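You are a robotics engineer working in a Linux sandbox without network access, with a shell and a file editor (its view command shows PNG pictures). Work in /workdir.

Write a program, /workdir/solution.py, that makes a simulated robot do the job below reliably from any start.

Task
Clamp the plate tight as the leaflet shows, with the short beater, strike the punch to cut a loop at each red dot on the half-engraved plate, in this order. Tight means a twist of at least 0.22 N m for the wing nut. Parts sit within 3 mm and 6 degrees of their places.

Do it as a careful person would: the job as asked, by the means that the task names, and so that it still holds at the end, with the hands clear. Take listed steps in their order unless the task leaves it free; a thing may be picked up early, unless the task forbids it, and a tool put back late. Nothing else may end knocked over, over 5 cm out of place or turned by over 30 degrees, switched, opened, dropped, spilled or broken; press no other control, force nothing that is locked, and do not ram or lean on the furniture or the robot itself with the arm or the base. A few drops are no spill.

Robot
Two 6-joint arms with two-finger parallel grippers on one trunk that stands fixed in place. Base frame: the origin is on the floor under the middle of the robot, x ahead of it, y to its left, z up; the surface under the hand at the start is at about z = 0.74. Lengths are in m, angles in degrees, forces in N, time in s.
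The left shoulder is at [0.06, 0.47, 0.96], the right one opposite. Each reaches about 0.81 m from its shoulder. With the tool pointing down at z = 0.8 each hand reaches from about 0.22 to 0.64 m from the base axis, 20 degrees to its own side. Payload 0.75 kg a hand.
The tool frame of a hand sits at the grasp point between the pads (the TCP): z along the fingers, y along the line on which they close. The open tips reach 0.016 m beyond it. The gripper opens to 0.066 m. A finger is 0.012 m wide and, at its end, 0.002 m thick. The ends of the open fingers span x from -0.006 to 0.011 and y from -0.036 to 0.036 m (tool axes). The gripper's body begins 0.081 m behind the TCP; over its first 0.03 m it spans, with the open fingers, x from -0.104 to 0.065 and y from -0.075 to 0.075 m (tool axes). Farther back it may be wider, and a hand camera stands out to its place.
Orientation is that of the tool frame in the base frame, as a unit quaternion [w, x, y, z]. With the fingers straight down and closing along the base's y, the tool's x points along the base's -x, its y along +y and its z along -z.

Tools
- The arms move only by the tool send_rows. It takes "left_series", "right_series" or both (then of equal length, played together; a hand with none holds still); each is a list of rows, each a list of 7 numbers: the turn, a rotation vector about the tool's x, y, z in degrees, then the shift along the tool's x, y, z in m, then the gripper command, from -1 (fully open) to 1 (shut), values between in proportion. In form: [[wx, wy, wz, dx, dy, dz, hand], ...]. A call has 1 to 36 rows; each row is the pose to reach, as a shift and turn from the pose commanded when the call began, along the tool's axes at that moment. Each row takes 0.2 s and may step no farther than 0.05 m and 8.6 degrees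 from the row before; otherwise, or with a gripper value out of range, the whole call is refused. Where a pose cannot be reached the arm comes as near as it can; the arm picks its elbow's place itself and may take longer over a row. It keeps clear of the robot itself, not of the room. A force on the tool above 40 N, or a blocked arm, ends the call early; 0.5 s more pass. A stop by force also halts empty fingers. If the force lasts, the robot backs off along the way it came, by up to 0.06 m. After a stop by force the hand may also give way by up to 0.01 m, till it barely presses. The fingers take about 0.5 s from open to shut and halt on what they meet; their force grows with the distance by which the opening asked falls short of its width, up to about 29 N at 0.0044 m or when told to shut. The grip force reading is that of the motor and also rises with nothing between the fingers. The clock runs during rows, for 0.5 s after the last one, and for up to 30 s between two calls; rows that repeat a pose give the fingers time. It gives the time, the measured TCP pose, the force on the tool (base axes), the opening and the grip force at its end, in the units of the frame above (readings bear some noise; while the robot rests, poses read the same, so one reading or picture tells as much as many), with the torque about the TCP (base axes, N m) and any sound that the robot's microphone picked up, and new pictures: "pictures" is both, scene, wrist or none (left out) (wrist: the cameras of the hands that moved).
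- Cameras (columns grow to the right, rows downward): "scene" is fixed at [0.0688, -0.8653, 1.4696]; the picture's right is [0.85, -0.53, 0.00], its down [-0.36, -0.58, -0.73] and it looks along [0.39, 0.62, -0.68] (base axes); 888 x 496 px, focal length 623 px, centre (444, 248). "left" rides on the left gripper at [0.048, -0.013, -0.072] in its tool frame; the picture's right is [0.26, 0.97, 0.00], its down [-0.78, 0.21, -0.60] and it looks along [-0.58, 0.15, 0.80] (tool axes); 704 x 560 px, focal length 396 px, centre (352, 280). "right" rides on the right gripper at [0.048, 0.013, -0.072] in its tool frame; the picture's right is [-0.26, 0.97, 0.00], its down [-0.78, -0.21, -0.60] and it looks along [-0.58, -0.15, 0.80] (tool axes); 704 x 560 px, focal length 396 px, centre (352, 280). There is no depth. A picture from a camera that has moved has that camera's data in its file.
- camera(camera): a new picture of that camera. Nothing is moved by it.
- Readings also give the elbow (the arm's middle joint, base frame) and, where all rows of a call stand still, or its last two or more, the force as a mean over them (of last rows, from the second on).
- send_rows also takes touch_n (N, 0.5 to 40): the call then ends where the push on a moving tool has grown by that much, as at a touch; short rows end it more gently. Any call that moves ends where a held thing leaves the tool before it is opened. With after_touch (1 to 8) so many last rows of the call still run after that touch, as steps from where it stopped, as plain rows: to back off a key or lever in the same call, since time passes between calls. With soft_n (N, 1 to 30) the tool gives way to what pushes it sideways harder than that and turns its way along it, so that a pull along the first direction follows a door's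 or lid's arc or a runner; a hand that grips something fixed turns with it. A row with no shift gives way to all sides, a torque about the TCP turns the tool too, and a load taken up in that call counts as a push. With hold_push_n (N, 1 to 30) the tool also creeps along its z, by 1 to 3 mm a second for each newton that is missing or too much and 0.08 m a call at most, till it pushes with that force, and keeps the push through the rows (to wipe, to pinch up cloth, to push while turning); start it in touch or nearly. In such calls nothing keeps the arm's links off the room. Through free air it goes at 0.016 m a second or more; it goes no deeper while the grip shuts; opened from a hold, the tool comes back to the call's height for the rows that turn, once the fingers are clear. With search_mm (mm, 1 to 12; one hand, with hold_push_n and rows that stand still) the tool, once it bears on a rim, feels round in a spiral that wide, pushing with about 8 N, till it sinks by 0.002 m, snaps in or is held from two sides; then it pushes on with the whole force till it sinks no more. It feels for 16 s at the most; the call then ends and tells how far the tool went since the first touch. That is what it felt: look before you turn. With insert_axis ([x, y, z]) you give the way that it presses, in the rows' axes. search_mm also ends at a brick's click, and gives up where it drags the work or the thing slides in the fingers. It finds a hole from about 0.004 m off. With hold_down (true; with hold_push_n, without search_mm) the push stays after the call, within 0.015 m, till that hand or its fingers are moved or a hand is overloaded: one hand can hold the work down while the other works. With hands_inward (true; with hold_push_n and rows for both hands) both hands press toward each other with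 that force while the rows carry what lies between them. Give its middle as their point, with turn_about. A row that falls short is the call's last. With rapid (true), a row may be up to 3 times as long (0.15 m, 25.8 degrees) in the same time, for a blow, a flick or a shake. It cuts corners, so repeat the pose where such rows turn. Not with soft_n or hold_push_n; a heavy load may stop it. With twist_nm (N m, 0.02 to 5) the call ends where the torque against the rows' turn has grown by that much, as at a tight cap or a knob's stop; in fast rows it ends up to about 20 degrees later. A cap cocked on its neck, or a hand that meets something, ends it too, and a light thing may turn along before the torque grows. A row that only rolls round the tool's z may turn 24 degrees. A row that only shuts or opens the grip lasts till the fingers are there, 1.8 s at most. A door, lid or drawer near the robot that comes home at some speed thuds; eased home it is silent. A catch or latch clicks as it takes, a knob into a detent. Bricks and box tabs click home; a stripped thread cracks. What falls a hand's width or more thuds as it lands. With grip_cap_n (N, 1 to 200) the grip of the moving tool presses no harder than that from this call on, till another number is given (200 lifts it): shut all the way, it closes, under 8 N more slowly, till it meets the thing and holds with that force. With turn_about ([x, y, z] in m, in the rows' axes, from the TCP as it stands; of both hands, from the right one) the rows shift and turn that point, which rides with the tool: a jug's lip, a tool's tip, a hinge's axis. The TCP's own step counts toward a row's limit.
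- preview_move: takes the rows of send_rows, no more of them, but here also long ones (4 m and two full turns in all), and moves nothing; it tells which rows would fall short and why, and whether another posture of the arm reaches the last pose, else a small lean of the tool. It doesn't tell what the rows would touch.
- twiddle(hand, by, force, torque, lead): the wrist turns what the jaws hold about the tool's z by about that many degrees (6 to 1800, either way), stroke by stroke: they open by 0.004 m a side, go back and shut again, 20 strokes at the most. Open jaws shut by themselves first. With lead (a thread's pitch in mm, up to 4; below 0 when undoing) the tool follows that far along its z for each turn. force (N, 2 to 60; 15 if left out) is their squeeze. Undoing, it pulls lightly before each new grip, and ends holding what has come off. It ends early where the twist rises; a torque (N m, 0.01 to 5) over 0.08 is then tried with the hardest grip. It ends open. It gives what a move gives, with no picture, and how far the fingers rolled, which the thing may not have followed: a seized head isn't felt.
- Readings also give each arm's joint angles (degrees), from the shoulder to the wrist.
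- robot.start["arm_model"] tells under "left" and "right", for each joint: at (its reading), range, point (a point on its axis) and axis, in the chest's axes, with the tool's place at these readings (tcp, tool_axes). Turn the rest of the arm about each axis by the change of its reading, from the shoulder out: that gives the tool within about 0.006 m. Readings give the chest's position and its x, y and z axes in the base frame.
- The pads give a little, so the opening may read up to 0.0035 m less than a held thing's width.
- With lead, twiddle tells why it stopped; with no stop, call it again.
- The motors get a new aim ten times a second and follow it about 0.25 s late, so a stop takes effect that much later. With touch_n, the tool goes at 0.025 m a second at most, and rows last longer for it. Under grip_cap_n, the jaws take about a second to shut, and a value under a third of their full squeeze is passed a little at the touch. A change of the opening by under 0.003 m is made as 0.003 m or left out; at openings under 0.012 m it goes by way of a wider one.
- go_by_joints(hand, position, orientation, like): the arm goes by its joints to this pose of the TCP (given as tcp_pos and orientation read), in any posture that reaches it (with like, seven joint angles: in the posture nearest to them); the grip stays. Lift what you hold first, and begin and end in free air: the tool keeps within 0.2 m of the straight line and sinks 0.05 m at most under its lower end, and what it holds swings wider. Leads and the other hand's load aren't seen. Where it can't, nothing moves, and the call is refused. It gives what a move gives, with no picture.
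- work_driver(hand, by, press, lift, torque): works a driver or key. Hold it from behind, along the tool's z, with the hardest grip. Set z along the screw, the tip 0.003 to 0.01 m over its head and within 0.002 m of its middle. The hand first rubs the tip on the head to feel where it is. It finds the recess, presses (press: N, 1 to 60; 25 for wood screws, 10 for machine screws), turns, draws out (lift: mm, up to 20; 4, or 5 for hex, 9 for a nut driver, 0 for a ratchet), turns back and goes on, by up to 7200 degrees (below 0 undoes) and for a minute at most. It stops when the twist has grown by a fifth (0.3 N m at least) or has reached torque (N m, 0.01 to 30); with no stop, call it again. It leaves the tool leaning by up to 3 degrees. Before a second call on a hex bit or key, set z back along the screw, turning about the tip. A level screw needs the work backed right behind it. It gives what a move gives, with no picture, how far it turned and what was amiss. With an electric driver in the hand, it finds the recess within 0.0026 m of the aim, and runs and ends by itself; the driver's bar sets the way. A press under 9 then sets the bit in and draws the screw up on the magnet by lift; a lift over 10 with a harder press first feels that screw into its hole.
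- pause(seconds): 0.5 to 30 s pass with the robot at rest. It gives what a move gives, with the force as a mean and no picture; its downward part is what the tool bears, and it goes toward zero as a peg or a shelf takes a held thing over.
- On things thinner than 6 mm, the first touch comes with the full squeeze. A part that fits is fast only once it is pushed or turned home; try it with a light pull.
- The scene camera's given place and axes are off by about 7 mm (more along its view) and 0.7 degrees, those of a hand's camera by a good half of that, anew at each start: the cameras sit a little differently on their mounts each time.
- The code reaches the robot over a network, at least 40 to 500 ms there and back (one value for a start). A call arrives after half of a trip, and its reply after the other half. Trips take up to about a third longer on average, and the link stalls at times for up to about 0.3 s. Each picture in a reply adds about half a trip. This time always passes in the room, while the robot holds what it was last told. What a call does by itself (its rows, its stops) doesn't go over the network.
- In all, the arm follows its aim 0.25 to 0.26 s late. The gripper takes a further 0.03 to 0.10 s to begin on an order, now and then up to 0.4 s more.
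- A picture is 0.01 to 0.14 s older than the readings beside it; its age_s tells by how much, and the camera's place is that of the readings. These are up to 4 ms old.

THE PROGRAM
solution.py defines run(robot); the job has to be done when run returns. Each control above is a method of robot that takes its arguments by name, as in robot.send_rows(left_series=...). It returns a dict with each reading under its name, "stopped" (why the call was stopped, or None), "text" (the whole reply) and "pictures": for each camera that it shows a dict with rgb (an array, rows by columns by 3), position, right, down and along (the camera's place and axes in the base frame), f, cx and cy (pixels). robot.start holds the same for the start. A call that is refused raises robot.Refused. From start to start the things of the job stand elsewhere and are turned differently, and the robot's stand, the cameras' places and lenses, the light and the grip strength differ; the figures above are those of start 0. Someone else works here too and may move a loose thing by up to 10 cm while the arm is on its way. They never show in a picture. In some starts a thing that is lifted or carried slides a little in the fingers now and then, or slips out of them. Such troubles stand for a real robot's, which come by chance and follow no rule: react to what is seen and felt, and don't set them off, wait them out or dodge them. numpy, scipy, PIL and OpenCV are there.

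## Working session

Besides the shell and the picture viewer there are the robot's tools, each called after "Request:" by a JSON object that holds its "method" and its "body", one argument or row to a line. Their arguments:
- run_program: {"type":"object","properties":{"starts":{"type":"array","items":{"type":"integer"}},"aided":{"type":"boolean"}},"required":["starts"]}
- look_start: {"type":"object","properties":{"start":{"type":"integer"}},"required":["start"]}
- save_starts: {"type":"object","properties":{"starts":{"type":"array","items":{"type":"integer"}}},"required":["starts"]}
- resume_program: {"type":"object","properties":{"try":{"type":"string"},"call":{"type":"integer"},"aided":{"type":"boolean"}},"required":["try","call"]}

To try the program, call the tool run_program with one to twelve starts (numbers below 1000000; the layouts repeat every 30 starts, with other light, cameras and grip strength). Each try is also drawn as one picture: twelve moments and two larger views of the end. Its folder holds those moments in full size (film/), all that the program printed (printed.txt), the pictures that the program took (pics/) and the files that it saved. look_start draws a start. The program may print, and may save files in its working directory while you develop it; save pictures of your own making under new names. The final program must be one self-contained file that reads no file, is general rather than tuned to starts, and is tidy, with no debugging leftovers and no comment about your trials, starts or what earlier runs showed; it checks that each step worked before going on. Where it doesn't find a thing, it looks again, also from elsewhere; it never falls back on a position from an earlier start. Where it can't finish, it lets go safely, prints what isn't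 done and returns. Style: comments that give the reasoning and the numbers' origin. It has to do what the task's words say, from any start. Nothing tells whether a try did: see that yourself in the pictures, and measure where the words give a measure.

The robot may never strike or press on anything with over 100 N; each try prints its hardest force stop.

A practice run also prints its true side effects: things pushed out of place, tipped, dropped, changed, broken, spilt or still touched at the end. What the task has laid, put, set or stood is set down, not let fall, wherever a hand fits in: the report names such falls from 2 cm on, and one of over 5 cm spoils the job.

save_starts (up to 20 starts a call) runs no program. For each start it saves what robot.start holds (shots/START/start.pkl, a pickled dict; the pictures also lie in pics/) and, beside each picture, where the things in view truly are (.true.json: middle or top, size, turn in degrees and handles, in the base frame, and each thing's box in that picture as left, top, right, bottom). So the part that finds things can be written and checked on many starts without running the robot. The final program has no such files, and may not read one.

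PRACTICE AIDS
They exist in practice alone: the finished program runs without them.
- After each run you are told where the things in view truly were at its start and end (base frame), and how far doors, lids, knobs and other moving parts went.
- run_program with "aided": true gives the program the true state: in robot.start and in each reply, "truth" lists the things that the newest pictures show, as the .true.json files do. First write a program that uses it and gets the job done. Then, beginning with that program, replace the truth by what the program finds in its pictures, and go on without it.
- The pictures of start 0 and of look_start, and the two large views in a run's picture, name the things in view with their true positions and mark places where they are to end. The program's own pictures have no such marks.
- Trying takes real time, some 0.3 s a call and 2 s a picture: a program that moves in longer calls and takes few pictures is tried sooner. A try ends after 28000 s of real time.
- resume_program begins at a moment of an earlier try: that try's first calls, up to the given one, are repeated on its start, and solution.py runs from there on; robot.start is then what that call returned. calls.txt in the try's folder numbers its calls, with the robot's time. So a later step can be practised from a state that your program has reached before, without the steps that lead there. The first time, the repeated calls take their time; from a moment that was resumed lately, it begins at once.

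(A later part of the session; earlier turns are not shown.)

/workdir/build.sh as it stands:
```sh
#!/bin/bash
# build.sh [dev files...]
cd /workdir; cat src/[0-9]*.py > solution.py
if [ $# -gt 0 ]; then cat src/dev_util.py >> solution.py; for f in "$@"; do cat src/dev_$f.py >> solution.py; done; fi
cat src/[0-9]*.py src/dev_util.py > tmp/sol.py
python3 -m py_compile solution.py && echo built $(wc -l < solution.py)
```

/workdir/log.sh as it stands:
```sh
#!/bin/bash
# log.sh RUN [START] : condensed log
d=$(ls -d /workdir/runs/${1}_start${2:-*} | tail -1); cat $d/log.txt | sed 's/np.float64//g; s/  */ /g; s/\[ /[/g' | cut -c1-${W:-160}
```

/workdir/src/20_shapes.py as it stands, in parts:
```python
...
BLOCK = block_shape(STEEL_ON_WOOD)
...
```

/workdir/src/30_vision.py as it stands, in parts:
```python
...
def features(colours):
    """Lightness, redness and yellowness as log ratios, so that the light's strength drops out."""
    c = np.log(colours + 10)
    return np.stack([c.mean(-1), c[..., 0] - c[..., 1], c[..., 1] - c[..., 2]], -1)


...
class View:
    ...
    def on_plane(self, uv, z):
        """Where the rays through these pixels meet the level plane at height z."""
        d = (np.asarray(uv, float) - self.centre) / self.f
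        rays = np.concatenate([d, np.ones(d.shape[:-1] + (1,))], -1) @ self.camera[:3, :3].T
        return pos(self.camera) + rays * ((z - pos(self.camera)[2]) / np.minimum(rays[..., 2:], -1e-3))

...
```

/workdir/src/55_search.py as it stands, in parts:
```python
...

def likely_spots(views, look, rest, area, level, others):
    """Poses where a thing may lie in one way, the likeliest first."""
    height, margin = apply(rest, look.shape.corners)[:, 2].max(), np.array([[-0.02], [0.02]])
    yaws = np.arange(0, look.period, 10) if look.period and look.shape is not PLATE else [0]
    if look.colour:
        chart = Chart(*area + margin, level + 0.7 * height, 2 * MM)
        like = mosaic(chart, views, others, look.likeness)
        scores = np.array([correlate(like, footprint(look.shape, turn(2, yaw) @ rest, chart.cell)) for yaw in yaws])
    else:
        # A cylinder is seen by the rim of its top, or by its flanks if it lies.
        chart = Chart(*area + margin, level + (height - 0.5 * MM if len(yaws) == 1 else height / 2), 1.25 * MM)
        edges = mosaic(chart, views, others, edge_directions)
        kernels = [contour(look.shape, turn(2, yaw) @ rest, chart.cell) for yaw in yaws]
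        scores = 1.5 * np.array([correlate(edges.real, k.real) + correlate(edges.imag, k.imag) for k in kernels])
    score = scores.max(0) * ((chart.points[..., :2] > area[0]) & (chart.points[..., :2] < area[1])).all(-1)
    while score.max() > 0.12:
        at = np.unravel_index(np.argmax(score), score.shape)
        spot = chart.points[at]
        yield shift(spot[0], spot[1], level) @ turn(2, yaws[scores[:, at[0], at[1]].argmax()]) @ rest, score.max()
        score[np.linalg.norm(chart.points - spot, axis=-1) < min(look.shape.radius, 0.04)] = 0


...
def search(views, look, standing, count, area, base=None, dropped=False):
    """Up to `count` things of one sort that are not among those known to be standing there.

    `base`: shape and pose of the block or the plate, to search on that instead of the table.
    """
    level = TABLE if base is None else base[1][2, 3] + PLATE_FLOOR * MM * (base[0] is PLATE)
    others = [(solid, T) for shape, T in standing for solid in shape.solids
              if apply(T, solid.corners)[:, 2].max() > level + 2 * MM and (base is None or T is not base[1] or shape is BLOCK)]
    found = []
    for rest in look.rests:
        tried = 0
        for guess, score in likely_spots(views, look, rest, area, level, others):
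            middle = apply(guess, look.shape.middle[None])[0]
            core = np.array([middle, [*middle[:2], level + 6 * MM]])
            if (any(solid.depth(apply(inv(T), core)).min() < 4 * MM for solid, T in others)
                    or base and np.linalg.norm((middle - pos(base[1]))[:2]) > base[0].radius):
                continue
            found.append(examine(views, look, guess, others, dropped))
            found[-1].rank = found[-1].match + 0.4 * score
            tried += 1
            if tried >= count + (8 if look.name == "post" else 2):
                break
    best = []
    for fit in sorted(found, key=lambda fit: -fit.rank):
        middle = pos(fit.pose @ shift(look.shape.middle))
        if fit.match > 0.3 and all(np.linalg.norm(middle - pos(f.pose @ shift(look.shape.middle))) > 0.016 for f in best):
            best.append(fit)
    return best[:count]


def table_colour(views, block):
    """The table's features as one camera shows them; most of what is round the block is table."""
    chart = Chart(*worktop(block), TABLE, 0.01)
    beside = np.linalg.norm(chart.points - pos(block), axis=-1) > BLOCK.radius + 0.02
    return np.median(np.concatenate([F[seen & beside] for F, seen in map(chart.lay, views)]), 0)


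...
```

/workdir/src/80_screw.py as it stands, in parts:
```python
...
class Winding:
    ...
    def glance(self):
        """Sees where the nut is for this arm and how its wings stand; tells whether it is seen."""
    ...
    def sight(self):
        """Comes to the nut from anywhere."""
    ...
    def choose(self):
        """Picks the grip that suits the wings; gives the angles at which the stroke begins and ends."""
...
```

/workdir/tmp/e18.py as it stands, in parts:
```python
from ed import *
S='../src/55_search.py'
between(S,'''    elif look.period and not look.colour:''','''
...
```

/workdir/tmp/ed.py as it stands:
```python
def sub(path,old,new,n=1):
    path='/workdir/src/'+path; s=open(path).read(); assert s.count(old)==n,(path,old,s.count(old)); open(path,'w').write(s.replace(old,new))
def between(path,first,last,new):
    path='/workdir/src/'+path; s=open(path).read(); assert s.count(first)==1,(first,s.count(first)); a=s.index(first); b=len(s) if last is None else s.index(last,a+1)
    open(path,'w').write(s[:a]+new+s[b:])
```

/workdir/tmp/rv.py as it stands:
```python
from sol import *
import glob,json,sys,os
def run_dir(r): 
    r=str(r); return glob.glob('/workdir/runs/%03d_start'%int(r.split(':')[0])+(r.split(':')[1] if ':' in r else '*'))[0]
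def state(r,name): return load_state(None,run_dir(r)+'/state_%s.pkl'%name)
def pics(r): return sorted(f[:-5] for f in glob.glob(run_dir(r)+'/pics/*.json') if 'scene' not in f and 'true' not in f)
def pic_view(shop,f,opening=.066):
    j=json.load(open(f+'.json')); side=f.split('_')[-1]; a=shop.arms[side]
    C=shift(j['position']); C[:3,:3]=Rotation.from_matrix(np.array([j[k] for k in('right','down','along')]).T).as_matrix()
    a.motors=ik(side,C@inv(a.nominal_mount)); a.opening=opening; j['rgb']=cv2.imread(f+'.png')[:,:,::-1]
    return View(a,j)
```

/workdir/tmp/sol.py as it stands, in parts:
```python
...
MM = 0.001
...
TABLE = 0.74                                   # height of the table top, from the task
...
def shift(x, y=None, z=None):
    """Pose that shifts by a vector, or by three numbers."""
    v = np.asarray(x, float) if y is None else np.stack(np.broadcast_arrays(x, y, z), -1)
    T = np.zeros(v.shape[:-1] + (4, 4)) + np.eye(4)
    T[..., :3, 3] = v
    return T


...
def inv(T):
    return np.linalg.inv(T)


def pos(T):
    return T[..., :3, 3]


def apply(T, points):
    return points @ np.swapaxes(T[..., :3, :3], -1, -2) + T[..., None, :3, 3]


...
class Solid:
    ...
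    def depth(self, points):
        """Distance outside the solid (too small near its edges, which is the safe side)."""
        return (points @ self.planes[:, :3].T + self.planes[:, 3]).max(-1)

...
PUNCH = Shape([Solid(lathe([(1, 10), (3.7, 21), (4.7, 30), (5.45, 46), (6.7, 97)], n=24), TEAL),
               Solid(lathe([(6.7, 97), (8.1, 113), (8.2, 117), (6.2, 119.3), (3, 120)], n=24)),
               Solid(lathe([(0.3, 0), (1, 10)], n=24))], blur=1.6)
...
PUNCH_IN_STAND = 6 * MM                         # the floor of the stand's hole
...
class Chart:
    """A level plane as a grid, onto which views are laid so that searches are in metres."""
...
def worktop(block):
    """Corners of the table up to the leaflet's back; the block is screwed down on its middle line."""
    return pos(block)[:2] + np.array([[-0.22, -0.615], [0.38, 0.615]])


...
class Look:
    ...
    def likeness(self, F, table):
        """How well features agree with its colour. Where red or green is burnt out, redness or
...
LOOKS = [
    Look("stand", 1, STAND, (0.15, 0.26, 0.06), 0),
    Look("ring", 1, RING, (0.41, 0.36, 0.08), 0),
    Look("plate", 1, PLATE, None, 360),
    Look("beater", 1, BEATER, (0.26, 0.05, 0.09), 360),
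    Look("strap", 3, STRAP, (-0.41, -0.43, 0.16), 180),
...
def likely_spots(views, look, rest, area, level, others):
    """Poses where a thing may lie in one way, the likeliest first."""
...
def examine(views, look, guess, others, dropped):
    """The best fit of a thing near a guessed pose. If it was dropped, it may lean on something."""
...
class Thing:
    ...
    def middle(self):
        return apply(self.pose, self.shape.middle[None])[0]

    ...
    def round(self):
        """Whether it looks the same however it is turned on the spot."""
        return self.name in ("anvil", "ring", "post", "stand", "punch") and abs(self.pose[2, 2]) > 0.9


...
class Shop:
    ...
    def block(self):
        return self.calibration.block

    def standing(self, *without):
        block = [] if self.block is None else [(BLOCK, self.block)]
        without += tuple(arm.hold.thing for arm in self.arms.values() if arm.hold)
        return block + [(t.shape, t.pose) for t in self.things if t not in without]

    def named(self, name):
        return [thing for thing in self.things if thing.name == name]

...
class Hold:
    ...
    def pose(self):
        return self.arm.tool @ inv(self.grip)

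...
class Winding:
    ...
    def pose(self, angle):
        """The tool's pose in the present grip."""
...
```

View /workdir/tmp/a.png

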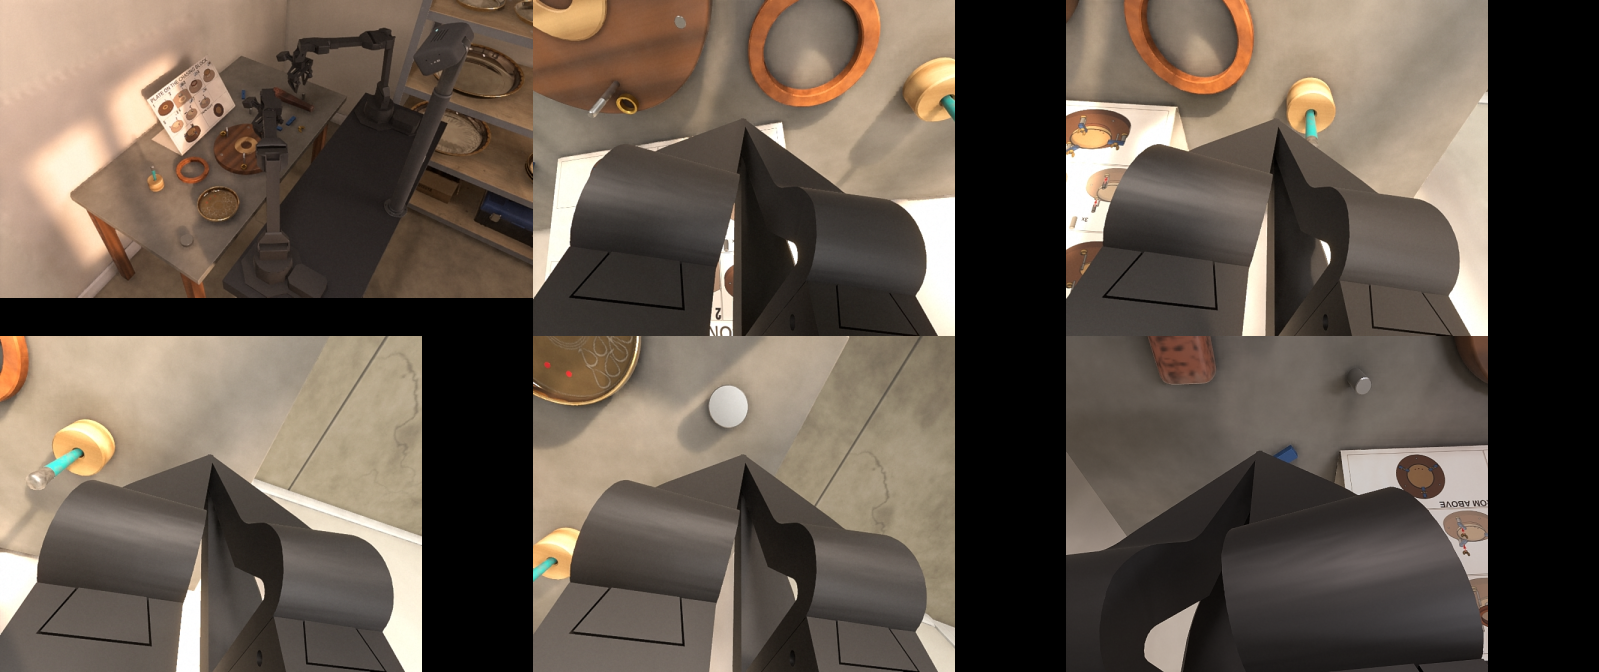

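```bash
cd /workdir/tmp; cat > fd.py <<'E'
from rv import *
shop=state('85:194','last')
P=pics('85:194')[2:24]
views=[pic_view(shop,f,0.0 if k%11>=5 else .066) for k,f in enumerate(P)]
print([a.table_colour for a in shop.arms.values()], shop.block[:3,3])
look=LOOKS[0]
for v,f in zip(views,P):
    if '053' in f or '050' in f: pass
v=[v for v,f in zip(views,P) if '053' in f][0]
for uv in [(140,160),(160,190),(110,170),(150,150),(250,150),(100,100)]:
    c=v.image[uv[1],uv[0]]; print(uv,c,features(c)-v.arm.table_colour, look.likeness(features(c),v.arm.table_colour))
area=worktop(shop.block)
others=[(s,shop.block) for s in BLOCK.solids]
for k,(g,s) in enumerate(likely_spots(views,look,look.rests[0],area,TABLE,others)):
    print(pos(g),s, examine(views,look,g,others,False).match)
    if k>5: break
g=shift(v.on_plane([140,185],TABLE+.042)*[1,1,0]+[0,0,TABLE])@look.rests[0]
print(pos(g)); f=examine(views,look,g,others,False); print(f.match,pos(f.pose))
E
python3 fd.py; sed -n 120,222p ../src/30_vision.py; grep -n "STAND\b" ../src/20_shapes.py
```

```text
[array([4.9 , 0.09, 0.12], dtype=float32), array([4.66, 0.09, 0.08], dtype=float32)] [ 0.51 -0.01  0.77]
(140, 160) [254.64 254.72 243.15] [ 0.67 -0.09 -0.08] 0.0003475770149470267
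(160, 190) [230.06 165.78  95.17] [0.2  0.22 0.39] 0.03839293518585304
(110, 170) [249.74 182.31 106.37] [0.29 0.21 0.38] 0.07113155418242768
(150, 150) [254.58 253.99 190.14] [ 0.59 -0.08  0.16] 0.35729810923876476
(250, 150) [193.01 172.67 148.54] [0.3  0.02 0.02] 3.4365437295365345e-05
(100, 100) [197.72 173.75 144.55] [0.3  0.04 0.05] 0.0004271894162229036
[0.47 0.29 0.74] 0.40460783 0.13704619388418998
[0.8  0.08 0.74] 0.33729494 0.20518255611423317
[0.43 0.26 0.74] 0.3357188 0.10841762057618154
[0.46 0.32 0.74] 0.33344117 0.15479440721436255
[0.43 0.3  0.74] 0.26755387 0.06490982872975591
[ 0.78 -0.14  0.74] 0.23626396 0.21331018518518519
[0.37 0.3  0.74] 0.23329191 0.188023088023088
[0.7  0.38 0.74]
0.5917267917267917 [0.71 0.38 0.74]
            continue
        pixels = 2 * np.pi * rim.radius * view.f / np.linalg.norm(eye - rim.centre)
        out = circle(1, 0, n=int(np.clip(pixels / spacing, 12, 200)))
        points = rim.centre + rim.radius * out
        toward = (unit(eye - points) * out).sum(1)
        keep = {"near": toward > 0.03, "far": toward < -0.03, "all": toward > -2}[rim.half]
        for solid in shape.solids:
            if solid.depth(rim.centre) > MM or rim.radius > 0.1:
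                keep &= ~solid.hides(eye, eye + (points - eye) * 0.98, 0.2 * MM)
        uv = view.project(apply(T, points))
        normals = unit((np.roll(uv, 1, 0) - np.roll(uv, -1, 0))[:, ::-1] * [1, -1])
        normals *= np.sign(((view.project(apply(T, points + 1e-4 * out)) - uv) * normals).sum(1))[:, None]
        found.append((points[keep], normals[keep], rim.contrast))
    return (np.concatenate([p for p, _, _ in found]), np.concatenate([n for _, n, _ in found]),
            np.concatenate([np.tile(c or (0, 0, 0), (len(p), 1)) for p, _, c in found]))


class Fit:
    """A fitted pose; `match` is the share of the `count` expected edge points that were found."""

    def __init__(self, pose, match, count, information):
        self.pose, self.match, self.count, self.information = pose, match, count, information


def freedom(shifts, turns, axes=np.eye(4)):
    """How far a fit may stray from its guess (mm, degrees, along some axes), as an information matrix."""
    A = np.kron(np.eye(2), axes[:3, :3])
    return A @ np.diag(np.r_[np.array(shifts) * MM, np.radians(turns)] ** -2.0) @ A.T


def fit_shape(views, shape, guess, prior, reaches=(12, 8, 5, 3, 3), others=(), start=None):
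    """Moves a shape from a guessed pose till its outline lies on the edges in the views."""
    T = (guess if start is None else start).copy()
    match, count, H = 0.0, 0, prior
    for reach in reaches:
        pairs, count = [], 0
        for view in views:
            points, normals, contrasts = outline(view, shape, T)
            uv = view.project(apply(T, points))
            seen = view.inside(uv, 4)
            seen[seen] = ~view.hidden(apply(T, points[seen]), others)
            if seen.sum() >= 4:
                offsets, strength = view.find_edges(uv[seen], normals[seen], contrasts[seen], reach)
                # Bare steel on the grey table gives the faintest edges; grain stays under this.
                edge = strength > np.where(contrasts[seen].any(1), 0.12, np.clip(14 * view.grain, 0.06, 0.12))
                target = uv[seen] + offsets[:, None] * normals[seen]
                edge &= contrasts[seen].any(1) | view.runs_across(target, normals[seen])
                pairs.append((view, points[seen][edge], normals[seen][edge], target[edge]))
                count += seen.sum()
        if not pairs:
            return Fit(T, 0.0, 0, prior)
        for _ in range(4):
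            residual, slopes = [], []
            for view, points, normals, target in pairs:
                P = apply(T, points)
                v = (P - pos(view.camera)) @ view.camera[:3, :3]
                g = np.c_[normals, -(normals * v[:, :2]).sum(1) / v[:, 2]] * (view.f / v[:, 2:])
                g = g @ view.camera[:3, :3].T
                residual.append(((view.project(P) - target) * normals).sum(1))
                slopes.append(np.c_[g, np.cross(P - pos(T), g)])
            residual, slopes = np.concatenate(residual), np.concatenate(slopes)
            # Neighbouring points share their errors, so they count with three times their scatter.
            scatter = max(0.5, reach / 5)
            weight = 1 / (1 + (residual / scatter) ** 2) / (3 * scatter) ** 2
            H = slopes.T * weight @ slopes + prior
            strayed = np.r_[pos(T) - pos(guess), untwist(T @ inv(guess))[3:]]
            step = -np.linalg.solve(H, slopes.T * weight @ residual + prior @ strayed)
            T = about(pos(T), twist(step)) @ T
        match = (abs(residual) < shape.blur).sum() / count
    return Fit(T, match, count, H)


class Chart:
    """A level plane as a grid, onto which views are laid so that searches are in metres."""

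    def __init__(self, low, high, z, cell):
        x, y = (np.arange(a, b, cell) for a, b in zip(low, high))
        self.points = np.stack(np.broadcast_arrays(x[:, None], y[None], z), -1)
        self.cell = cell

    def lay(self, view, others=()):
        """The view's features on the grid, and where the grid is in sight."""
        uv = view.project(self.points)
        clear = np.ones(view.image.shape[:2], np.float32)
        for k, (solid, T) in enumerate(view.fingers() + list(others)):
            corners = apply(T, solid.corners)
            if ((corners - pos(view.camera)) @ view.camera[:3, 2]).min() > 0 or k < 2:
                hull = cv2.convexHull(np.clip(view.project(corners), -3000, 3000).astype(np.int32))
                cv2.fillConvexPoly(clear, hull, 0)
                cv2.polylines(clear, [hull], True, 0, 13 if k < 2 else 5)
        return features(sample(view.image, uv)), (sample(clear, uv) > 0.99) & view.inside(uv, 2)

    def band(self, values, seen, inner, outer):
        """Mean of the values seen between two radii (mm) round each cell, and the share seen."""
        n = int(outer * MM / self.cell) + 1
        r = np.hypot(*np.mgrid[-n:n + 1, -n:n + 1]) * self.cell / MM
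        kernel = ((r >= inner) & (r <= outer)).astype(np.float32)
        total, share = (cv2.filter2D(a.astype(np.float32), -1, kernel / kernel.sum(),
                                     borderType=cv2.BORDER_CONSTANT) for a in (values * seen, seen))
        return total / np.maximum(share, 0.05), share

    def peak(self, score):
        return self.points[np.unravel_index(np.argmax(score), score.shape)]
158:STAND = Shape([Solid(lathe([(30, 0), (32, 2), (32, 40), (30, 42)]), (0, 0.6, 0.8))])
159:PUNCH_IN_STAND = 6 * MM                         # the floor of the stand's hole
```

```bash
cd /workdir/tmp; ls ../runs | tail -75 | tr '\n' ' '; cat > fe.py <<'E'
from rv import *
import copy
def test(r):
    d=run_dir(r)
    shop=state(r,'cal' if os.path.exists(d+'/state_cal.pkl') else 'last')
    P=pics(r)[2:24]
    views=[pic_view(shop,f,0.0 if k%11>=5 else .066) for k,f in enumerate(P)]
    area=worktop(shop.block); others=[(s,shop.block) for s in BLOCK.solids]
    out=[]
    for look in LOOKS:
        if not look.colour: continue
        true=[t.middle for t in shop.named(look.name)] or ([np.array([.71,.38,0])] if look.name=='stand' else [])
        if not true: continue
        res=[]
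        for mode in ('c','c2','e'):
            L=copy.copy(look)
            if mode=='c2': L.colour=(*look.colour[:2],2*look.colour[2])
            if mode=='e': L.colour=None
            spots=list(itertools.islice(likely_spots(views,L,L.rests[0],area,TABLE,others),30))
            rk=[next(('%d/%.2f'%(k,s) for k,(g,s) in enumerate(spots) if np.linalg.norm((apply(g,look.shape.middle[None])[0]-m)[:2])<.012),'--') for m in true]
            res.append(','.join(rk))
        out.append('%s %s'%(look.name,' | '.join(res)))
    print(r,'\n   '.join(out),flush=True)
for r in sys.argv[1:]: test(r)
E
time python3 fe.py 85:194 85:188 85:190
```

```text
058_start105 058_start116 058_start117 058_start90 058_start91 058_start93 058_start95 058_start96 058_start99 059_start116 060_start93 061_start93 062_start101 063_start101 064_start101 065_start116 066_start116 067_start123 067_start133 067_start136 067_start138 067_start139 067_start143 067_start146 068_start133 069_start133 070_start146 071_start123 071_start133 071_start136 071_start138 071_start139 071_start140 071_start141 071_start142 071_start143 071_start145 071_start146 071_start148 072_start136 073_start123 074_start136 075_start136 076_start136 077_start136 078_start136 079_start141 080_start136 081_start143 082_start143 083_start150 083_start151 083_start152 083_start154 083_start155 083_start156 083_start157 083_start159 083_start164 083_start165 083_start174 083_start179 084_start174 085_start188 085_start190 085_start191 085_start192 085_start194 085_start195 085_start197 085_start199 085_start203 085_start204 085_start206 085_start207 85:194 stand -- | -- | 0/0.69
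85:188 stand -- | -- | 0/0.72
   ring 0/0.66 | 0/0.76 | 0/1.34
   beater 0/0.48 | 0/0.47 | 0/0.72
   strap 0/0.91,2/0.85,1/0.89 | 2/0.78,0/0.80,1/0.80 | 2/1.01,0/1.06,1/1.01
   nut 0/0.58,1/0.54,3/0.36 | 0/0.64,1/0.61,2/0.47 | 0/0.98,1/0.94,2/0.73
85:190 stand 0/0.53 | 0/0.58 | 0/0.73
   ring 0/0.76 | 0/0.81 | 0/1.23
   beater 0/0.51 | 0/0.53 | --
   strap 0/0.83,2/0.76,1/0.80 | 0/0.74,1/0.73,2/0.71 | 0/0.89,2/0.80,1/0.86
   nut 1/0.55,0/0.57,2/0.48 | 1/0.61,0/0.63,2/0.54 | 1/0.87,0/0.97,2/0.71
real	2m4.858s
user	2m4.844s
sys	0m4.788s
```

```bash
cd /workdir/tmp; cat > e1.py <<'E'
from ed import *
F='55_search.py'
sub(F,'''def likely_spots(views, look, rest, area, level, others):
    """Poses where a thing may lie in one way, the likeliest first."""''','''def likely_spots(views, look, by_colour, rest, area, level, others):
    """Poses where a thing may lie in one way, by its colour or else its edges, the likeliest first."""''')
sub(F,'''    if look.colour:
        chart = Chart(*area + margin, level + 0.7''','''    if by_colour:
        chart = Chart(*area + margin, level + 0.7''')
between(F,'''    found = []
    for rest in look.rests:''','''

def table_colour(''','''    found = []
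    # A patch of sunlight can put a colour far off, so edges are the second resort for every sort.
    for by_colour in [True] * bool(look.colour) + [False]:
        for rest in look.rests:
            tried = 0
            for guess, score in likely_spots(views, look, by_colour, rest, area, level, others):
                middle = apply(guess, look.shape.middle[None])[0]
                core = np.array([middle, [*middle[:2], level + 6 * MM]])
                if (any(solid.depth(apply(inv(T), core)).min() < 4 * MM for solid, T in others)
                        or base and np.linalg.norm((middle - pos(base[1]))[:2]) > base[0].radius):
                    continue
                found.append(examine(views, look, guess, others, dropped))
                found[-1].rank = found[-1].match + 0.4 * score
                tried += 1
                if tried >= count + (8 if look.name == "post" else 2):
                    break
        best = []
        for fit in sorted(found, key=lambda fit: -fit.rank):
            middles = [pos(f.pose @ shift(look.shape.middle)) for f in [fit] + best]
            if fit.match > 0.3 and all(np.linalg.norm(other - middles[0]) > 0.016 for other in middles[1:]):
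                best.append(fit)
        if sum(fit.match > 0.45 for fit in best) >= count:
            break
    return best[:count]
''')
E
python3 e1.py; cat ed.py; cd ..; ./build.sh r; cd tmp; cat > ff.py <<'E'
from rv import *
import time
def test(r):
    d=run_dir(r)
    shop=state(r,'cal' if os.path.exists(d+'/state_cal.pkl') else 'last')
    P=pics(r)[2:24]
    views=[pic_view(shop,f,0.0 if k%11>=5 else .066) for k,f in enumerate(P)]
    area=worktop(shop.block); standing=[(BLOCK,shop.block)]
    for look in LOOKS:
        t=time.time(); fits=search(views,look,standing,look.count,area)
        print(r,look.name,[(round(f.match,2),pos(f.pose)[:2].round(2)) for f in fits],'%.1fs'%(time.time()-t),flush=True)
        standing+=[(look.shape,f.pose) for f in fits]
        if look.name=='stand' and fits: standing.append((PUNCH,fits[0].pose@shift(0,0,PUNCH_IN_STAND)))
for r in sys.argv[1:]: test(r)
E
python3 ff.py 85:194 & python3 ff.py 85:188; wait
```

```text
def sub(path,old,new,n=1):
    path='/workdir/src/'+path; s=open(path).read(); assert s.count(old)==n,(path,old,s.count(old)); open(path,'w').write(s.replace(old,new))
def between(path,first,last,new):
    path='/workdir/src/'+path; s=open(path).read(); assert s.count(first)==1,(first,s.count(first)); a=s.index(first); b=len(s) if last is None else s.index(last,a+1)
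    open(path,'w').write(s[:a]+new+s[b:])
built 3251
85:188 stand [(np.float64(0.91), array([0.74, 0.4 ]))] 1.7s
85:188 ring [(np.float64(1.0), array([0.57, 0.28]))] 1.8s
85:194 stand [(np.float64(0.67), array([0.71, 0.38]))] 7.1s
85:194 ring [(np.float64(0.97), array([0.64, 0.23]))] 1.6s
85:188 plate [(np.float64(0.85), array([0.36, 0.32]))] 5.4s
85:188 beater [(np.float64(0.98), array([ 0.53, -0.46]))] 4.7s
85:194 plate [(np.float64(0.94), array([0.42, 0.32]))] 5.5s
85:188 strap [(np.float64(0.99), array([ 0.6 , -0.27])), (np.float64(0.98), array([ 0.51, -0.21])), (np.float64(0.89), array([ 0.65, -0.11]))] 2.4s
85:194 beater [(np.float64(0.88), array([ 0.5 , -0.43]))] 4.4s
85:194 strap [(np.float64(0.97), array([ 0.47, -0.21])), (np.float64(0.92), array([ 0.43, -0.29])), (np.float64(0.88), array([ 0.75, -0.33]))] 2.5s
85:188 nut [(np.float64(0.96), array([ 0.35, -0.08])), (np.float64(0.94), array([ 0.32, -0.19])), (np.float64(0.78), array([ 0.67, -0.26]))] 6.6s
85:188 anvil [(np.float64(0.83), array([0.54, 0.47]))] 5.1s
85:194 nut [(np.float64(0.92), array([ 0.38, -0.27])), (np.float64(0.86), array([ 0.56, -0.27])), (np.float64(0.82), array([ 0.57, -0.36]))] 9.8s
85:188 post [(np.float64(0.8), array([ 0.44, -0.24])), (np.float64(0.76), array([ 0.4, -0.3])), (np.float64(0.74), array([ 0.55, -0.14]))] 7.0s
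85:194 anvil [(np.float64(0.87), array([0.42, 0.52]))] 5.7s
85:194 post [(np.float64(0.83), array([ 0.34, -0.02])), (np.float64(0.63), array([ 0.47, -0.49])), (np.float64(0.64), array([ 0.64, -0.23]))] 6.3s
```

```bash
cd /workdir; cat src/80_screw.py
```

```text
# ----------------------------------------------------------------------------------------------
# Turning the wing nuts. An upright hand takes a nut by the tips of its wings and rolls it half a
# turn at a time. Over the far stud the hand has to slant, and a slanted hand can swing only a
# quarter turn round the stud; so there it takes the nut by its tips and by one wing in turn.
# ----------------------------------------------------------------------------------------------

RUN_DOWN = 2150                                 # degrees from where a nut hangs to where it meets the strap
# The twist reading that leaves 0.22 N m well behind. An upright hand's is good to 0.08 N m; in a
# slanted hand's, the friction of all joints adds up to 0.2.
TIGHT_UPRIGHT, TIGHT_SLANTED = 0.33, 0.48
# A spot of the nut (toward the hand, up), the spot of the pads that goes there (tool x, z), the opening
# that is asked and the openings of a good grip; all in mm.
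NutGrip = namedtuple("NutGrip", "spot pad asked fits")
# The tips span 40.6 mm. Asking 5 mm less gives the full squeeze; but should they slip, the fingers
# do not close past the wings, which would wedge the nut loose again.
TIPS_UPRIGHT = NutGrip((0, 19), (0, 8), 35.5, (33, 44))
TIPS_SLANTED = NutGrip((0, 21.5), (0, 5), 35.5, (33, 44))
WING = NutGrip((13, 20), (0, 11), 0, (1.5, 8))  # 12 mm of lever, so 0.25 N m pry weak fingers open
HUB = NutGrip((0, 11), (9, 8), 0, (1.5, 22))    # both wings lie between the pads: thrice the lever, but 20 degrees of play
CLEAR_OF_NUT, HOVER = 58 * MM, 14 * MM
ROLL = np.array([0, 0, 0, 0, 0, 1.0])
STRAP_END = Kind("strap", STRAP, 0, 18, [(pinch((-28, 0, 8), 0, p, 11), steep(p)) for p in PITCHES], HALF_TURN)


def skew_of(shop, place):
    return wrap(heading((inv(shop.block @ place.pose) @ place.thing.pose)[:3, 0]), 180)


def straighten(shop, place):
    """Turns a strap back that has swung round its stud: the fingers shut on one of its ends,
    square to how it should lie, and give it time to follow if the nut bears on it."""
    strap, kind = place.thing, STRAP_END

    def back():
        return about(pos(strap.pose), turn(2, -np.clip(skew_of(shop, place), -10, 10)))

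    square = back()
    station = Station(kind, square @ strap.pose, shop.terrain(strap), (kind.width, kind.wide))
    move = Move(kind, station, station)
    dbg("straighten", move.side, move.cost, skew_of(shop, place) + STRAP_SKEW, angle_between((move.start @ move.grip)[:3, 2], -EZ))
    arm = shop.arms[move.side]
    tool = approach(shop, arm, strap, inv(square) @ move.start @ move.grip, kind.wide) if np.isfinite(move.cost) else None
    if tool is not None:
        arm.descend(arm.line_up(back() @ tool, 7 * MM))
        arm.set_grip(0)
        dbg("squeeze", arm.opening, skew_of(shop, place) + STRAP_SKEW, tru(shop, arm, 'strap', strap.middle))
        arm.send([arm.command] * 30)
        dbg("squeezed", arm.opening, arm.look(), tru(shop, arm, 'strap', strap.middle))
        arm.set_grip(kind.wide)
        arm.rise(0.04)


class Winding:
    """Works one nut. The hand's `angle` round the stud is zero when it points away from its shoulder."""

    def __init__(self, shop, nut, under):
        """`under`: the place of the strap that the nut bears on."""
        self.shop, self.nut, self.under = shop, nut, under
        self.stud, self.wings = pos(nut.pose)[:2], heading(nut.pose[:3, 0])
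        self.turned, self.gap = 0.0, np.inf     # degrees gone, and the height over the strap as last seen
        self.idle = []                          # angles and twists read while the nut ran free
        self.bears = False                      # whether a grip has given way
        self.resisted, self.fixes = 0, 0        # how often the nut seemed tight, and the strap was straightened
        side = nearest_side(nut.middle)
        self.arm, self.outward = shop.arms[side], heading(nut.middle - SHOULDER[side])
        # The least slant that keeps elbow and wrist well bent. `share` of a stroke is made by swinging
        # round the stud and the rest by rolling, which tips the fingers but needs no reach.
        for self.span, self.share, self.slant in itertools.chain(
                itertools.product([180], [0], range(0, 13, 2)),
                itertools.product([90], (1, 0.9, 0.8, 0.7, 0.6), range(20, 54, 2))):
            self.tips = self.grip = TIPS_SLANTED if self.share else TIPS_UPRIGHT
            q = ik(side, self.pose(np.array([0, self.span / 2])))
            if q[:, 2].min() > 34 and q[:, 4].min() > 19:
                dbg("winding", side, self.span, self.share, self.slant)
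                return
        raise Failed("no hand reaches a nut to turn it")

    @property
    def foot(self):
        return self.shop.block[2, 3] + np.interp(self.turned, [0, RUN_DOWN], [NUT_LOOSE, STRAP_TOP]) * MM

    @property
    def angle(self):
        return wrap(heading(self.arm.tool[:3, 1]) - 90 - self.outward)

    def pose(self, angle):
        """The tool's pose in the present grip."""
        (out, up), (side, depth) = np.array([self.grip.spot, self.grip.pad]) * MM
        swing = self.share * np.clip(angle, -45, 45)
        rest = np.radians(angle - swing)
        roll = np.degrees(np.arctan2(np.sin(rest), np.cos(rest) * np.cos(np.radians(self.slant))))
        return (shift(*self.stud, self.foot + up) @ shift(*-polar(out, self.outward + angle), 0)
                @ pointing(self.outward + swing, self.slant) @ turn(2, -roll) @ shift(-side, 0, -depth))

    def arc(self, first, last, up=0.0):
        """Postures from one angle to another, both included."""
        angles = np.linspace(first, last, 2 + int(abs(first - last) * self.share / 7.6))
        return [posture(self.arm.side, shift(up * EZ) @ self.pose(angle), self.arm.q) for angle in angles]

    def roll(self, degrees):
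        self.arm.ease([self.arm.aim - ROLL * degrees], 0.055)

    def miss(self, angle):
        """How far the pads are from where they should be."""
        return pos((self.arm.tool - self.pose(angle)) @ shift(0.01 * EZ))

    def glance(self):
        """Sees where the nut is for this arm and how its wings stand; tells whether it is seen."""
        nut, view, fits = self.nut, self.arm.look(), []
        guess = shift(*self.stud, self.foot) @ turn(2, self.wings)
        for lag in (0, 25, -25, 50, 75, 100, -50):
            fits.append(fit_shape([view], NUT, guess @ turn(2, lag), freedom([2.5] * 3, [1, 1, 15]),
                                  (22, 14, 8, 5, 3, 3), self.shop.solids(nut.middle, nut)))
            if fits[-1].match > 0.7:
                break
        fit = max(fits, key=lambda fit: fit.match)
        lag = wrap(heading(fit.pose[:3, 0]) - self.wings - 40, 180) + 40
        dbg("glance", nut, view, fit, (pos(fit.pose) - pos(guess)) * 1e3, "lag %.0f" % lag, tru(self.shop, self.arm, 'nut', nut.middle), tru(self.shop, self.arm, 'strap', nut.middle))
        if fit.match > 0.45:
            self.stud, self.wings = pos(fit.pose)[:2], self.wings + lag
            self.turned = self.turned and max(self.turned - lag, 0)
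            self.gap = fit.pose[2, 3] - self.shop.block[2, 3] - STRAP_TOP * MM
            nut.pose = shift(*pos(nut.pose)[:2], self.foot) @ turn(2, self.wings)
            strap = self.under.thing
            below = fit_shape([view], STRAP, shift(*self.stud - pos(strap.pose)[:2], 0) @ strap.pose,
                              freedom([1.5] * 3, [0.5, 0.5, 6]), (18, 11, 7, 4, 3, 3), self.shop.solids(nut.middle, strap))
            dbg("strap", strap, below, wrap(heading((inv(self.shop.block @ self.under.pose) @ below.pose)[:3, 0]), 180) + STRAP_SKEW, np.degrees(np.sqrt(inv(below.information)[5, 5])) if below.match else 0)
            if below.match > 0.5:
                strap.pose = strap.pose @ turn(2, heading((inv(strap.pose) @ below.pose)[:3, 0]))
        return fit.match > 0.45

    def sight(self):
        """Comes to the nut from anywhere."""
        shop, arm, terrain = self.shop, self.arm, self.shop.terrain()
        arm.open_to(MAX_OPENING)
        for angle in (20, -25, 45):
            shop.travel(arm, lookout(shop, arm, self.nut, self.pose(angle), terrain), terrain)
            if self.glance():
                return
        raise Moved(self.nut)

    def choose(self):
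        """Picks the grip that suits the wings; gives the angles at which the stroke begins and ends."""
        wings = self.wings - self.outward
        # For the last strokes the tips are taken askew, so that the squeeze helps the turn.
        lead = 15 * (self.turned > RUN_DOWN - self.span)
        if not self.share:
            return wrap(wings - 110, 180) + 20 + lead, -90
        # To hand the nut over from one strong grip to the other, the hand rolls on past the ends of its swing.
        swing = 45 * self.share
        last, play = (-swing - 32, 33) if self.bears else (-45, 8)
        wings = (wings - last - play) % 180 + last + play
        if wings < 53:
            self.grip = HUB if self.bears else WING
            return min(wings, 45), last
        self.grip = self.tips
        return min(wings - 90 + lead, swing + 17 if lead else 45), -45

    def state(self, angle):
        a = self.arm; M = np.array(a.reply[a.side + '_ft_torque'])
        return '%s %.0f w %.1f G %.0f Mz %.2f miss %s dq %s' % ({WING: 'WING', HUB: 'HUB'}.get(self.grip, 'tips'), angle, a.opening * 1e3, a.reply[a.side + '_grasp_force'], M[2], (self.miss(angle) * 1e3).round(1), a.q - a.aim)

    def take(self):
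        """Swings back and takes the nut; gives the angles for the stroke, or None if that went amiss."""
        arm, (start, last) = self.arm, self.choose()
        arm.open_to(CLEAR_OF_NUT)
        if self.share or abs(self.miss(self.angle)).max() > 4 * MM:
            # Coming down to the hover leaves the shoulder's friction taken up for the last bit.
            arm.follow(self.arc(self.angle, start, HOVER + 8 * MM) + [arm.dipped(self.arc(start, start)[0], -HOVER)], 0.03)
        else:
            self.roll(start - self.angle)
        dbg("hover", self.state(start))
        if not self.glance():
            return self.sight()
        start, last = self.choose()
        if abs(start - self.angle) > 30:
            return None
        if abs(self.miss(start)).max() > 2.5 * MM:
            arm.descend(arm.line_up(self.pose(start), HOVER - 2 * MM, 0.01 * EZ, 1.5 * MM), speed=0.006)
        elif abs(start - self.angle) > 3:
            self.roll(start - self.angle)
        if abs(self.miss(start)).max() > 4 * MM:
            dbg("MISS", self.state(start))
            return None
        arm.set_grip(self.grip.asked * MM)
        dbg("grip", self.state(start))
        if self.grip.fits[0] < arm.opening / MM < self.grip.fits[1]:
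            return start, last
        return arm.set_grip(CLEAR_OF_NUT)

    def twist(self, angle):
        """The twist on the nut: the reading, less what the joints' friction gave at this angle before."""
        reading = self.arm.reply[self.arm.side + "_ft_torque"][2]
        angles, readings = np.array(self.idle or [(0, reading)]).T
        weights = np.exp(-0.5 * ((angles - angle) / 8) ** 2) + 1e-3
        if self.turned < RUN_DOWN - self.span - 50 and reading < TIGHT_UPRIGHT:
            self.idle.append((angle, reading))
        return reading - np.average(readings, weights=weights)

    def stroke(self, start, last):
        """Turns the nut as far as the hand goes, or till it resists. Tells whether two of three
        readings in a row showed it tight, and whether the grip gave way."""
        arm, angle, up = self.arm, start, 0.0
        twists, openings, tight, gave = [0.0, 0.0], [arm.opening], False, False
        try:
            while angle > last and not (tight or gave):
                # Till it has caught the thread, the nut is kept down so that it stays on its stud.
                loose, late = self.turned < 200, self.turned + start - angle > RUN_DOWN - 30
                # Once it bears, the twist grows by 0.004 N m a degree, and the strap creeps as long as that lasts.
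                step = min(12 if late else 16 if loose or self.share else 31, angle - last)
                if self.share:
                    # A hand that sagged as it swings would come to bear on the strap.
                    up = -3 * MM if loose else np.clip(up - 0.6 * self.miss(angle)[2], -2 * MM, 6 * MM)
                    arm.ease(self.arc(angle, angle - step, up)[1:], 0.02)
                else:
                    self.roll(-step)
                angle -= step
                twists.append(self.twist(angle))
                openings.append(arm.opening)
                tight = np.median(twists[-3:]) > (TIGHT_SLANTED if self.share else TIGHT_UPRIGHT)
                gave = (arm.opening < max(openings) - 1.5 * MM if self.grip is self.tips else
                        arm.opening > min(openings) + (3 if self.grip is HUB else 1.5) * MM)
                if self.miss(angle)[2] * (1 if loose else -1) > 5.5 * MM:
                    break
        except Lost:
            gave = True
        self.wings, self.turned = self.wings - start + self.angle, self.turned + start - self.angle
        if self.turned > RUN_DOWN - 30:
            with contextlib.suppress(Lost):
                arm.relax()
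        # Round the hub the fingers are low, and opened wide they might strike the strap.
        with contextlib.suppress(Lost):
            arm.set_grip(arm.opening + 7 * MM if self.grip is HUB else CLEAR_OF_NUT)
        dbg("stroke", int(self.turned), tight, gave, np.array(twists[2:]), *([(np.array(openings) * 1e3).round(1)] if self.turned > RUN_DOWN else []))
        return tight, gave

    def mind_strap(self, skew, play):
        """Straightens the strap if it lies more than `play` degrees off that skew; tells whether it had to."""
        if abs(skew_of(self.shop, self.under) + STRAP_SKEW - skew) < play + 0.3 * self.fixes:
            return False
        self.fixes += 1
        self.arm.rise(0.03)
        straighten(self.shop, self.under)
        self.sight()
        return True

    def advance(self):
        """Makes a stroke; tells whether the nut is tight. It also is when it no longer follows a strong
        grip: with the weakest squeeze, 21 N, the tips give 0.35 N m and the hub more."""
        angles = self.take()
        if angles is None:
            return False
        before, (tight, gave) = self.turned, self.stroke(*angles)
        if self.turned < RUN_DOWN and not (tight or gave or self.grip is HUB):
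            return False
        tried = gave if self.grip is HUB else self.grip is self.tips and self.turned - before > 20
        self.arm.rise(0.03)
        self.sight()
        # Seen from close by, a nut looks up to 2.5 mm higher than it is.
        down = self.turned > RUN_DOWN - 300 and self.gap < 4 * MM
        self.bears |= down and gave
        dbg("advance", tight, tried, self.turned - before, self.gap * 1e3)
        resists = down and (tight or tried and self.turned - before < 8)
        # The twist takes some 60 degrees to build up, so sooner than that it has to show twice.
        self.resisted += resists
        return resists and (self.turned > RUN_DOWN + 60 or self.resisted > 1)

    def wind(self, tighten):
        """Runs the nut down till it is just short of the strap, or tightens it."""
        done = False
        self.sight()
        for _ in range(60):
            if not tighten and self.turned > RUN_DOWN - 200:
                return self.arm.rise(0.03)
            try:
                if not done:
                    self.mind_strap(STRAP_SKEW, 2.3 if tighten and self.turned < RUN_DOWN - 50 else 10)
                    done = self.advance()
                elif not self.mind_strap(0, 4):
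                    return
            except (Lost, Stopped) as trouble:
                if isinstance(trouble, Moved) and trouble.thing is self.nut:
                    raise
                self.arm.open_to(CLEAR_OF_NUT)
                get_clear(self.shop, trouble)
                self.sight()
        raise Failed("a nut does not get tight")


def tighten_clamp(shop, places):
    """All nuts are run down before any is tightened, so that the plate is not tipped."""
    straps, nuts = ([place for place in places if place.name == name] for name in ("strap", "nut"))
    windings = {place: Winding(shop, place.thing, under) for place, under in zip(nuts, straps)}
    steps = [(place, False) for place in nuts[::-1]] + [(place, True) for place in nuts]
    for attempt in range(len(steps) + 3):
        place, tight = steps[0]
        try:
            windings[place].wind(tight)
            steps.pop(0)
        except Moved as trouble:                # it has come off its stud
            recover(shop, place.thing, trouble)
            place.thing.placed = False
            fit_part(shop, place)
            windings[place] = Winding(shop, place.thing, windings[place].under)
        if not steps:
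            return
    raise Failed("a nut keeps coming off its stud")
```

```bash
cd /workdir/tmp; cat > e2.py <<'E'
from ed import *
F='80_screw.py'
sub(F,'''        if not self.glance():
            return self.sight()
        start, last = self.choose()
        if abs(start - self.angle) > 30:
            return None
''','''        grip, wings = self.grip, self.wings
        if not self.glance():
            return self.sight()
        if abs(self.choose()[0] - self.angle) < 30:
            start, last = self.choose()
        elif abs(self.wings - wings) < 10:      # on the border between two choices, the first one stands
            self.grip, start = grip, start + self.wings - wings
        else:
            return None
''')
E
python3 e2.py; cd ..; for s in 190 191 207 195; do echo == $s; W=200 ./log.sh 085 $s | grep -B4 -A3 "TROUBLE.*force" | head -24; done; grep -n -B1 -A12 "^ *$(grep -m1 'TROUBLE.*force' runs/085_start190/log.txt | sed 's/\[\([0-9]*\) .*/\1/')\b" runs/085_start190/calls.txt | cut -c1-300 | head -30
```

```text
== 190
[281 604s] descend 0 0.05738 0.04054 1.357 8.738
[282 606s] at [0.5 -1.04 -0.73] [0.97 0.08 -0.45] 1.9276738
[283 607s] TEXT stops so far: 1, the hardest at 40 N
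[283 607s] TEXT stopped in row 1 (right hand): the force on the tool passed its limit at 40 N (the readings are from after the stop); the commanded pose is now the measured one
[283 607s] TROUBLE stopped in row 1 (right hand): the force on the tool passed its limit at 40 N (the readings are from after the stop); the commanded pose is now the measured one
[286 611s] anchor [0. 0. 0.03 -0.1 -0. -0.01]
[291 624s] find strap 0 []
[293 633s] find strap 1 []
== 191
[345 728s] press -0.5603 4.575 [2.7 7.4 5.7] [0.84 -0.06]
[345 728s] seat -0.5603 [2.7 7.4 5.7]
[349 733s] TEXT stops so far: 1, the hardest at 40 N
[349 733s] TEXT stopped in row 1 (right hand): the force on the tool passed its limit at 40 N (the readings are from after the stop); the commanded pose is now the measured one
[349 733s] TROUBLE stopped in row 1 (right hand): the force on the tool passed its limit at 40 N (the readings are from after the stop); the commanded pose is now the measured one
[352 736s] anchor [-0. 0.08 -0.06 -0.3 -0.15 0.3 ]
[356 750s] inspect post m0.96/45 m0.89/102 [1.57 1.32 1.69 1.37 1.5 0.01] #42
[358 754s] inspect post m0.93/44 m0.99/94 [0.67 0.51 0.41 0.89 1.13 0.01] #43
--
[452 935s] ADRIFT right 0.008 [0.01 1.52 1.62 -0.2 -0.09 -0.31] [42. 64. 24. 28. 85. -81.]
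[453 936s] anchor [-0. 0.01 0.89 0.01 -0.45 -0.09]
[454 938s] line_up 2 0.5022 0.3716
[454 938s] align strap m0.99/101 m0.32/73 [1.27 3.56 1.2 ] [-6.9 -0.23 25.4 ] #56
[456 940s] TROUBLE stopped in row 2 (right hand): the force on the tool passed its limit at 40 N (the readings are from after the stop); the commanded pose is now the measured one
[459 944s] TEXT stopped (right hand): the force on the tool passed its limit at 40 N (the readings are from after the stop); the commanded pose is now the measured one
[461 947s] anchor [0.02 -0.35 -0.34 -0.2 0.18 0.12]
[463 953s] held strap m0.96/100 #57
--
[499 1031s] ADRIFT right 0.01 [0.01 -4.26 0.79 0.29 -0.4 -0.19] [42. 63. 21. 29. 86. -80.]
[499 1031s] line_up 0 0.5329 0.508
[499 1031s] align strap m1.00/98 m0.09/33 [1.07 3.21 0.98] [-7.76 -0.08 25.66] #61
[501 1034s] anchor [-0.02 -0.09 -0.48 -0.18 0.15 0.2 ]
[502 1035s] TROUBLE stopped in row 6 (right hand): the force on the tool passed its limit at 40 N (the readings are from after the stop); the commanded pose is now the measured one
[505 1039s] anchor [-0.01 -0. 0.01 -0. 0.01 -0. ]
== 207
[465 992s] descend 1 0.5 0.1841 3.129 8.09
[466 994s] at [0.28 0.15 -0.25] [0.09 1.11 -1.52] 2.100408
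[467 995s] TEXT stops so far: 1, the hardest at 40 N
[467 995s] TEXT stopped in row 1 (right hand): the force on the tool passed its limit at 40 N (the readings are from after the stop); the commanded pose is now the measured one
[467 995s] TROUBLE stopped in row 1 (right hand): the force on the tool passed its limit at 40 N (the readings are from after the stop); the commanded pose is now the measured one
[470 998s] anchor [-0.01 0.01 -0.01 0.12 0.01 -0.17]
[475 1011s] find nut 0 [(0.32)] [420.54 -400.55 751.12] [0. 0.94 -0.34]
[479 1025s] find nut 1 []
== 195
[551 1151s] descend 1 0.02555 0.02236 4.643 6.715
[552 1153s] at [0.02 -0.26 -0.61] [2.64 0.36 -0.09] 0.55652857
[553 1154s] TEXT stops so far: 1, the hardest at 40 N
[553 1154s] TEXT stopped in row 1 (right hand): the force on the tool passed its limit at 40 N (the readings are from after the stop); the commanded pose is now the measured one
[553 1154s] TROUBLE stopped in row 1 (right hand): the force on the tool passed its limit at 40 N (the readings are from after the stop); the commanded pose is now the measured one
[556 1157s] anchor [-0. -0. -0. -0.09 0. 0.08]
[561 1168s] find nut 0 [(0.97)] [341.94 -131.49 750.43] [0. 0.94 -0.34]
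[561 1168s] plan nut right True 3.078 3.078 0 35 75
282-282 606.1 s send_rows
283:283 607.0 s send_rows
284-284 608.3 s send_rows
285-285 609.7 s send_rows
286-286 610.6 s go_by_joints
287-287 613.1 s send_rows
288-288 618.7 s send_rows
289-289 619.5 s send_rows
290-290 623.1 s send_rows
291-291 623.9 s send_rows
292-292 631.9 s send_rows
293-293 632.7 s send_rows
294-294 640.4 s send_rows
295-295 641.3 s send_rows
```

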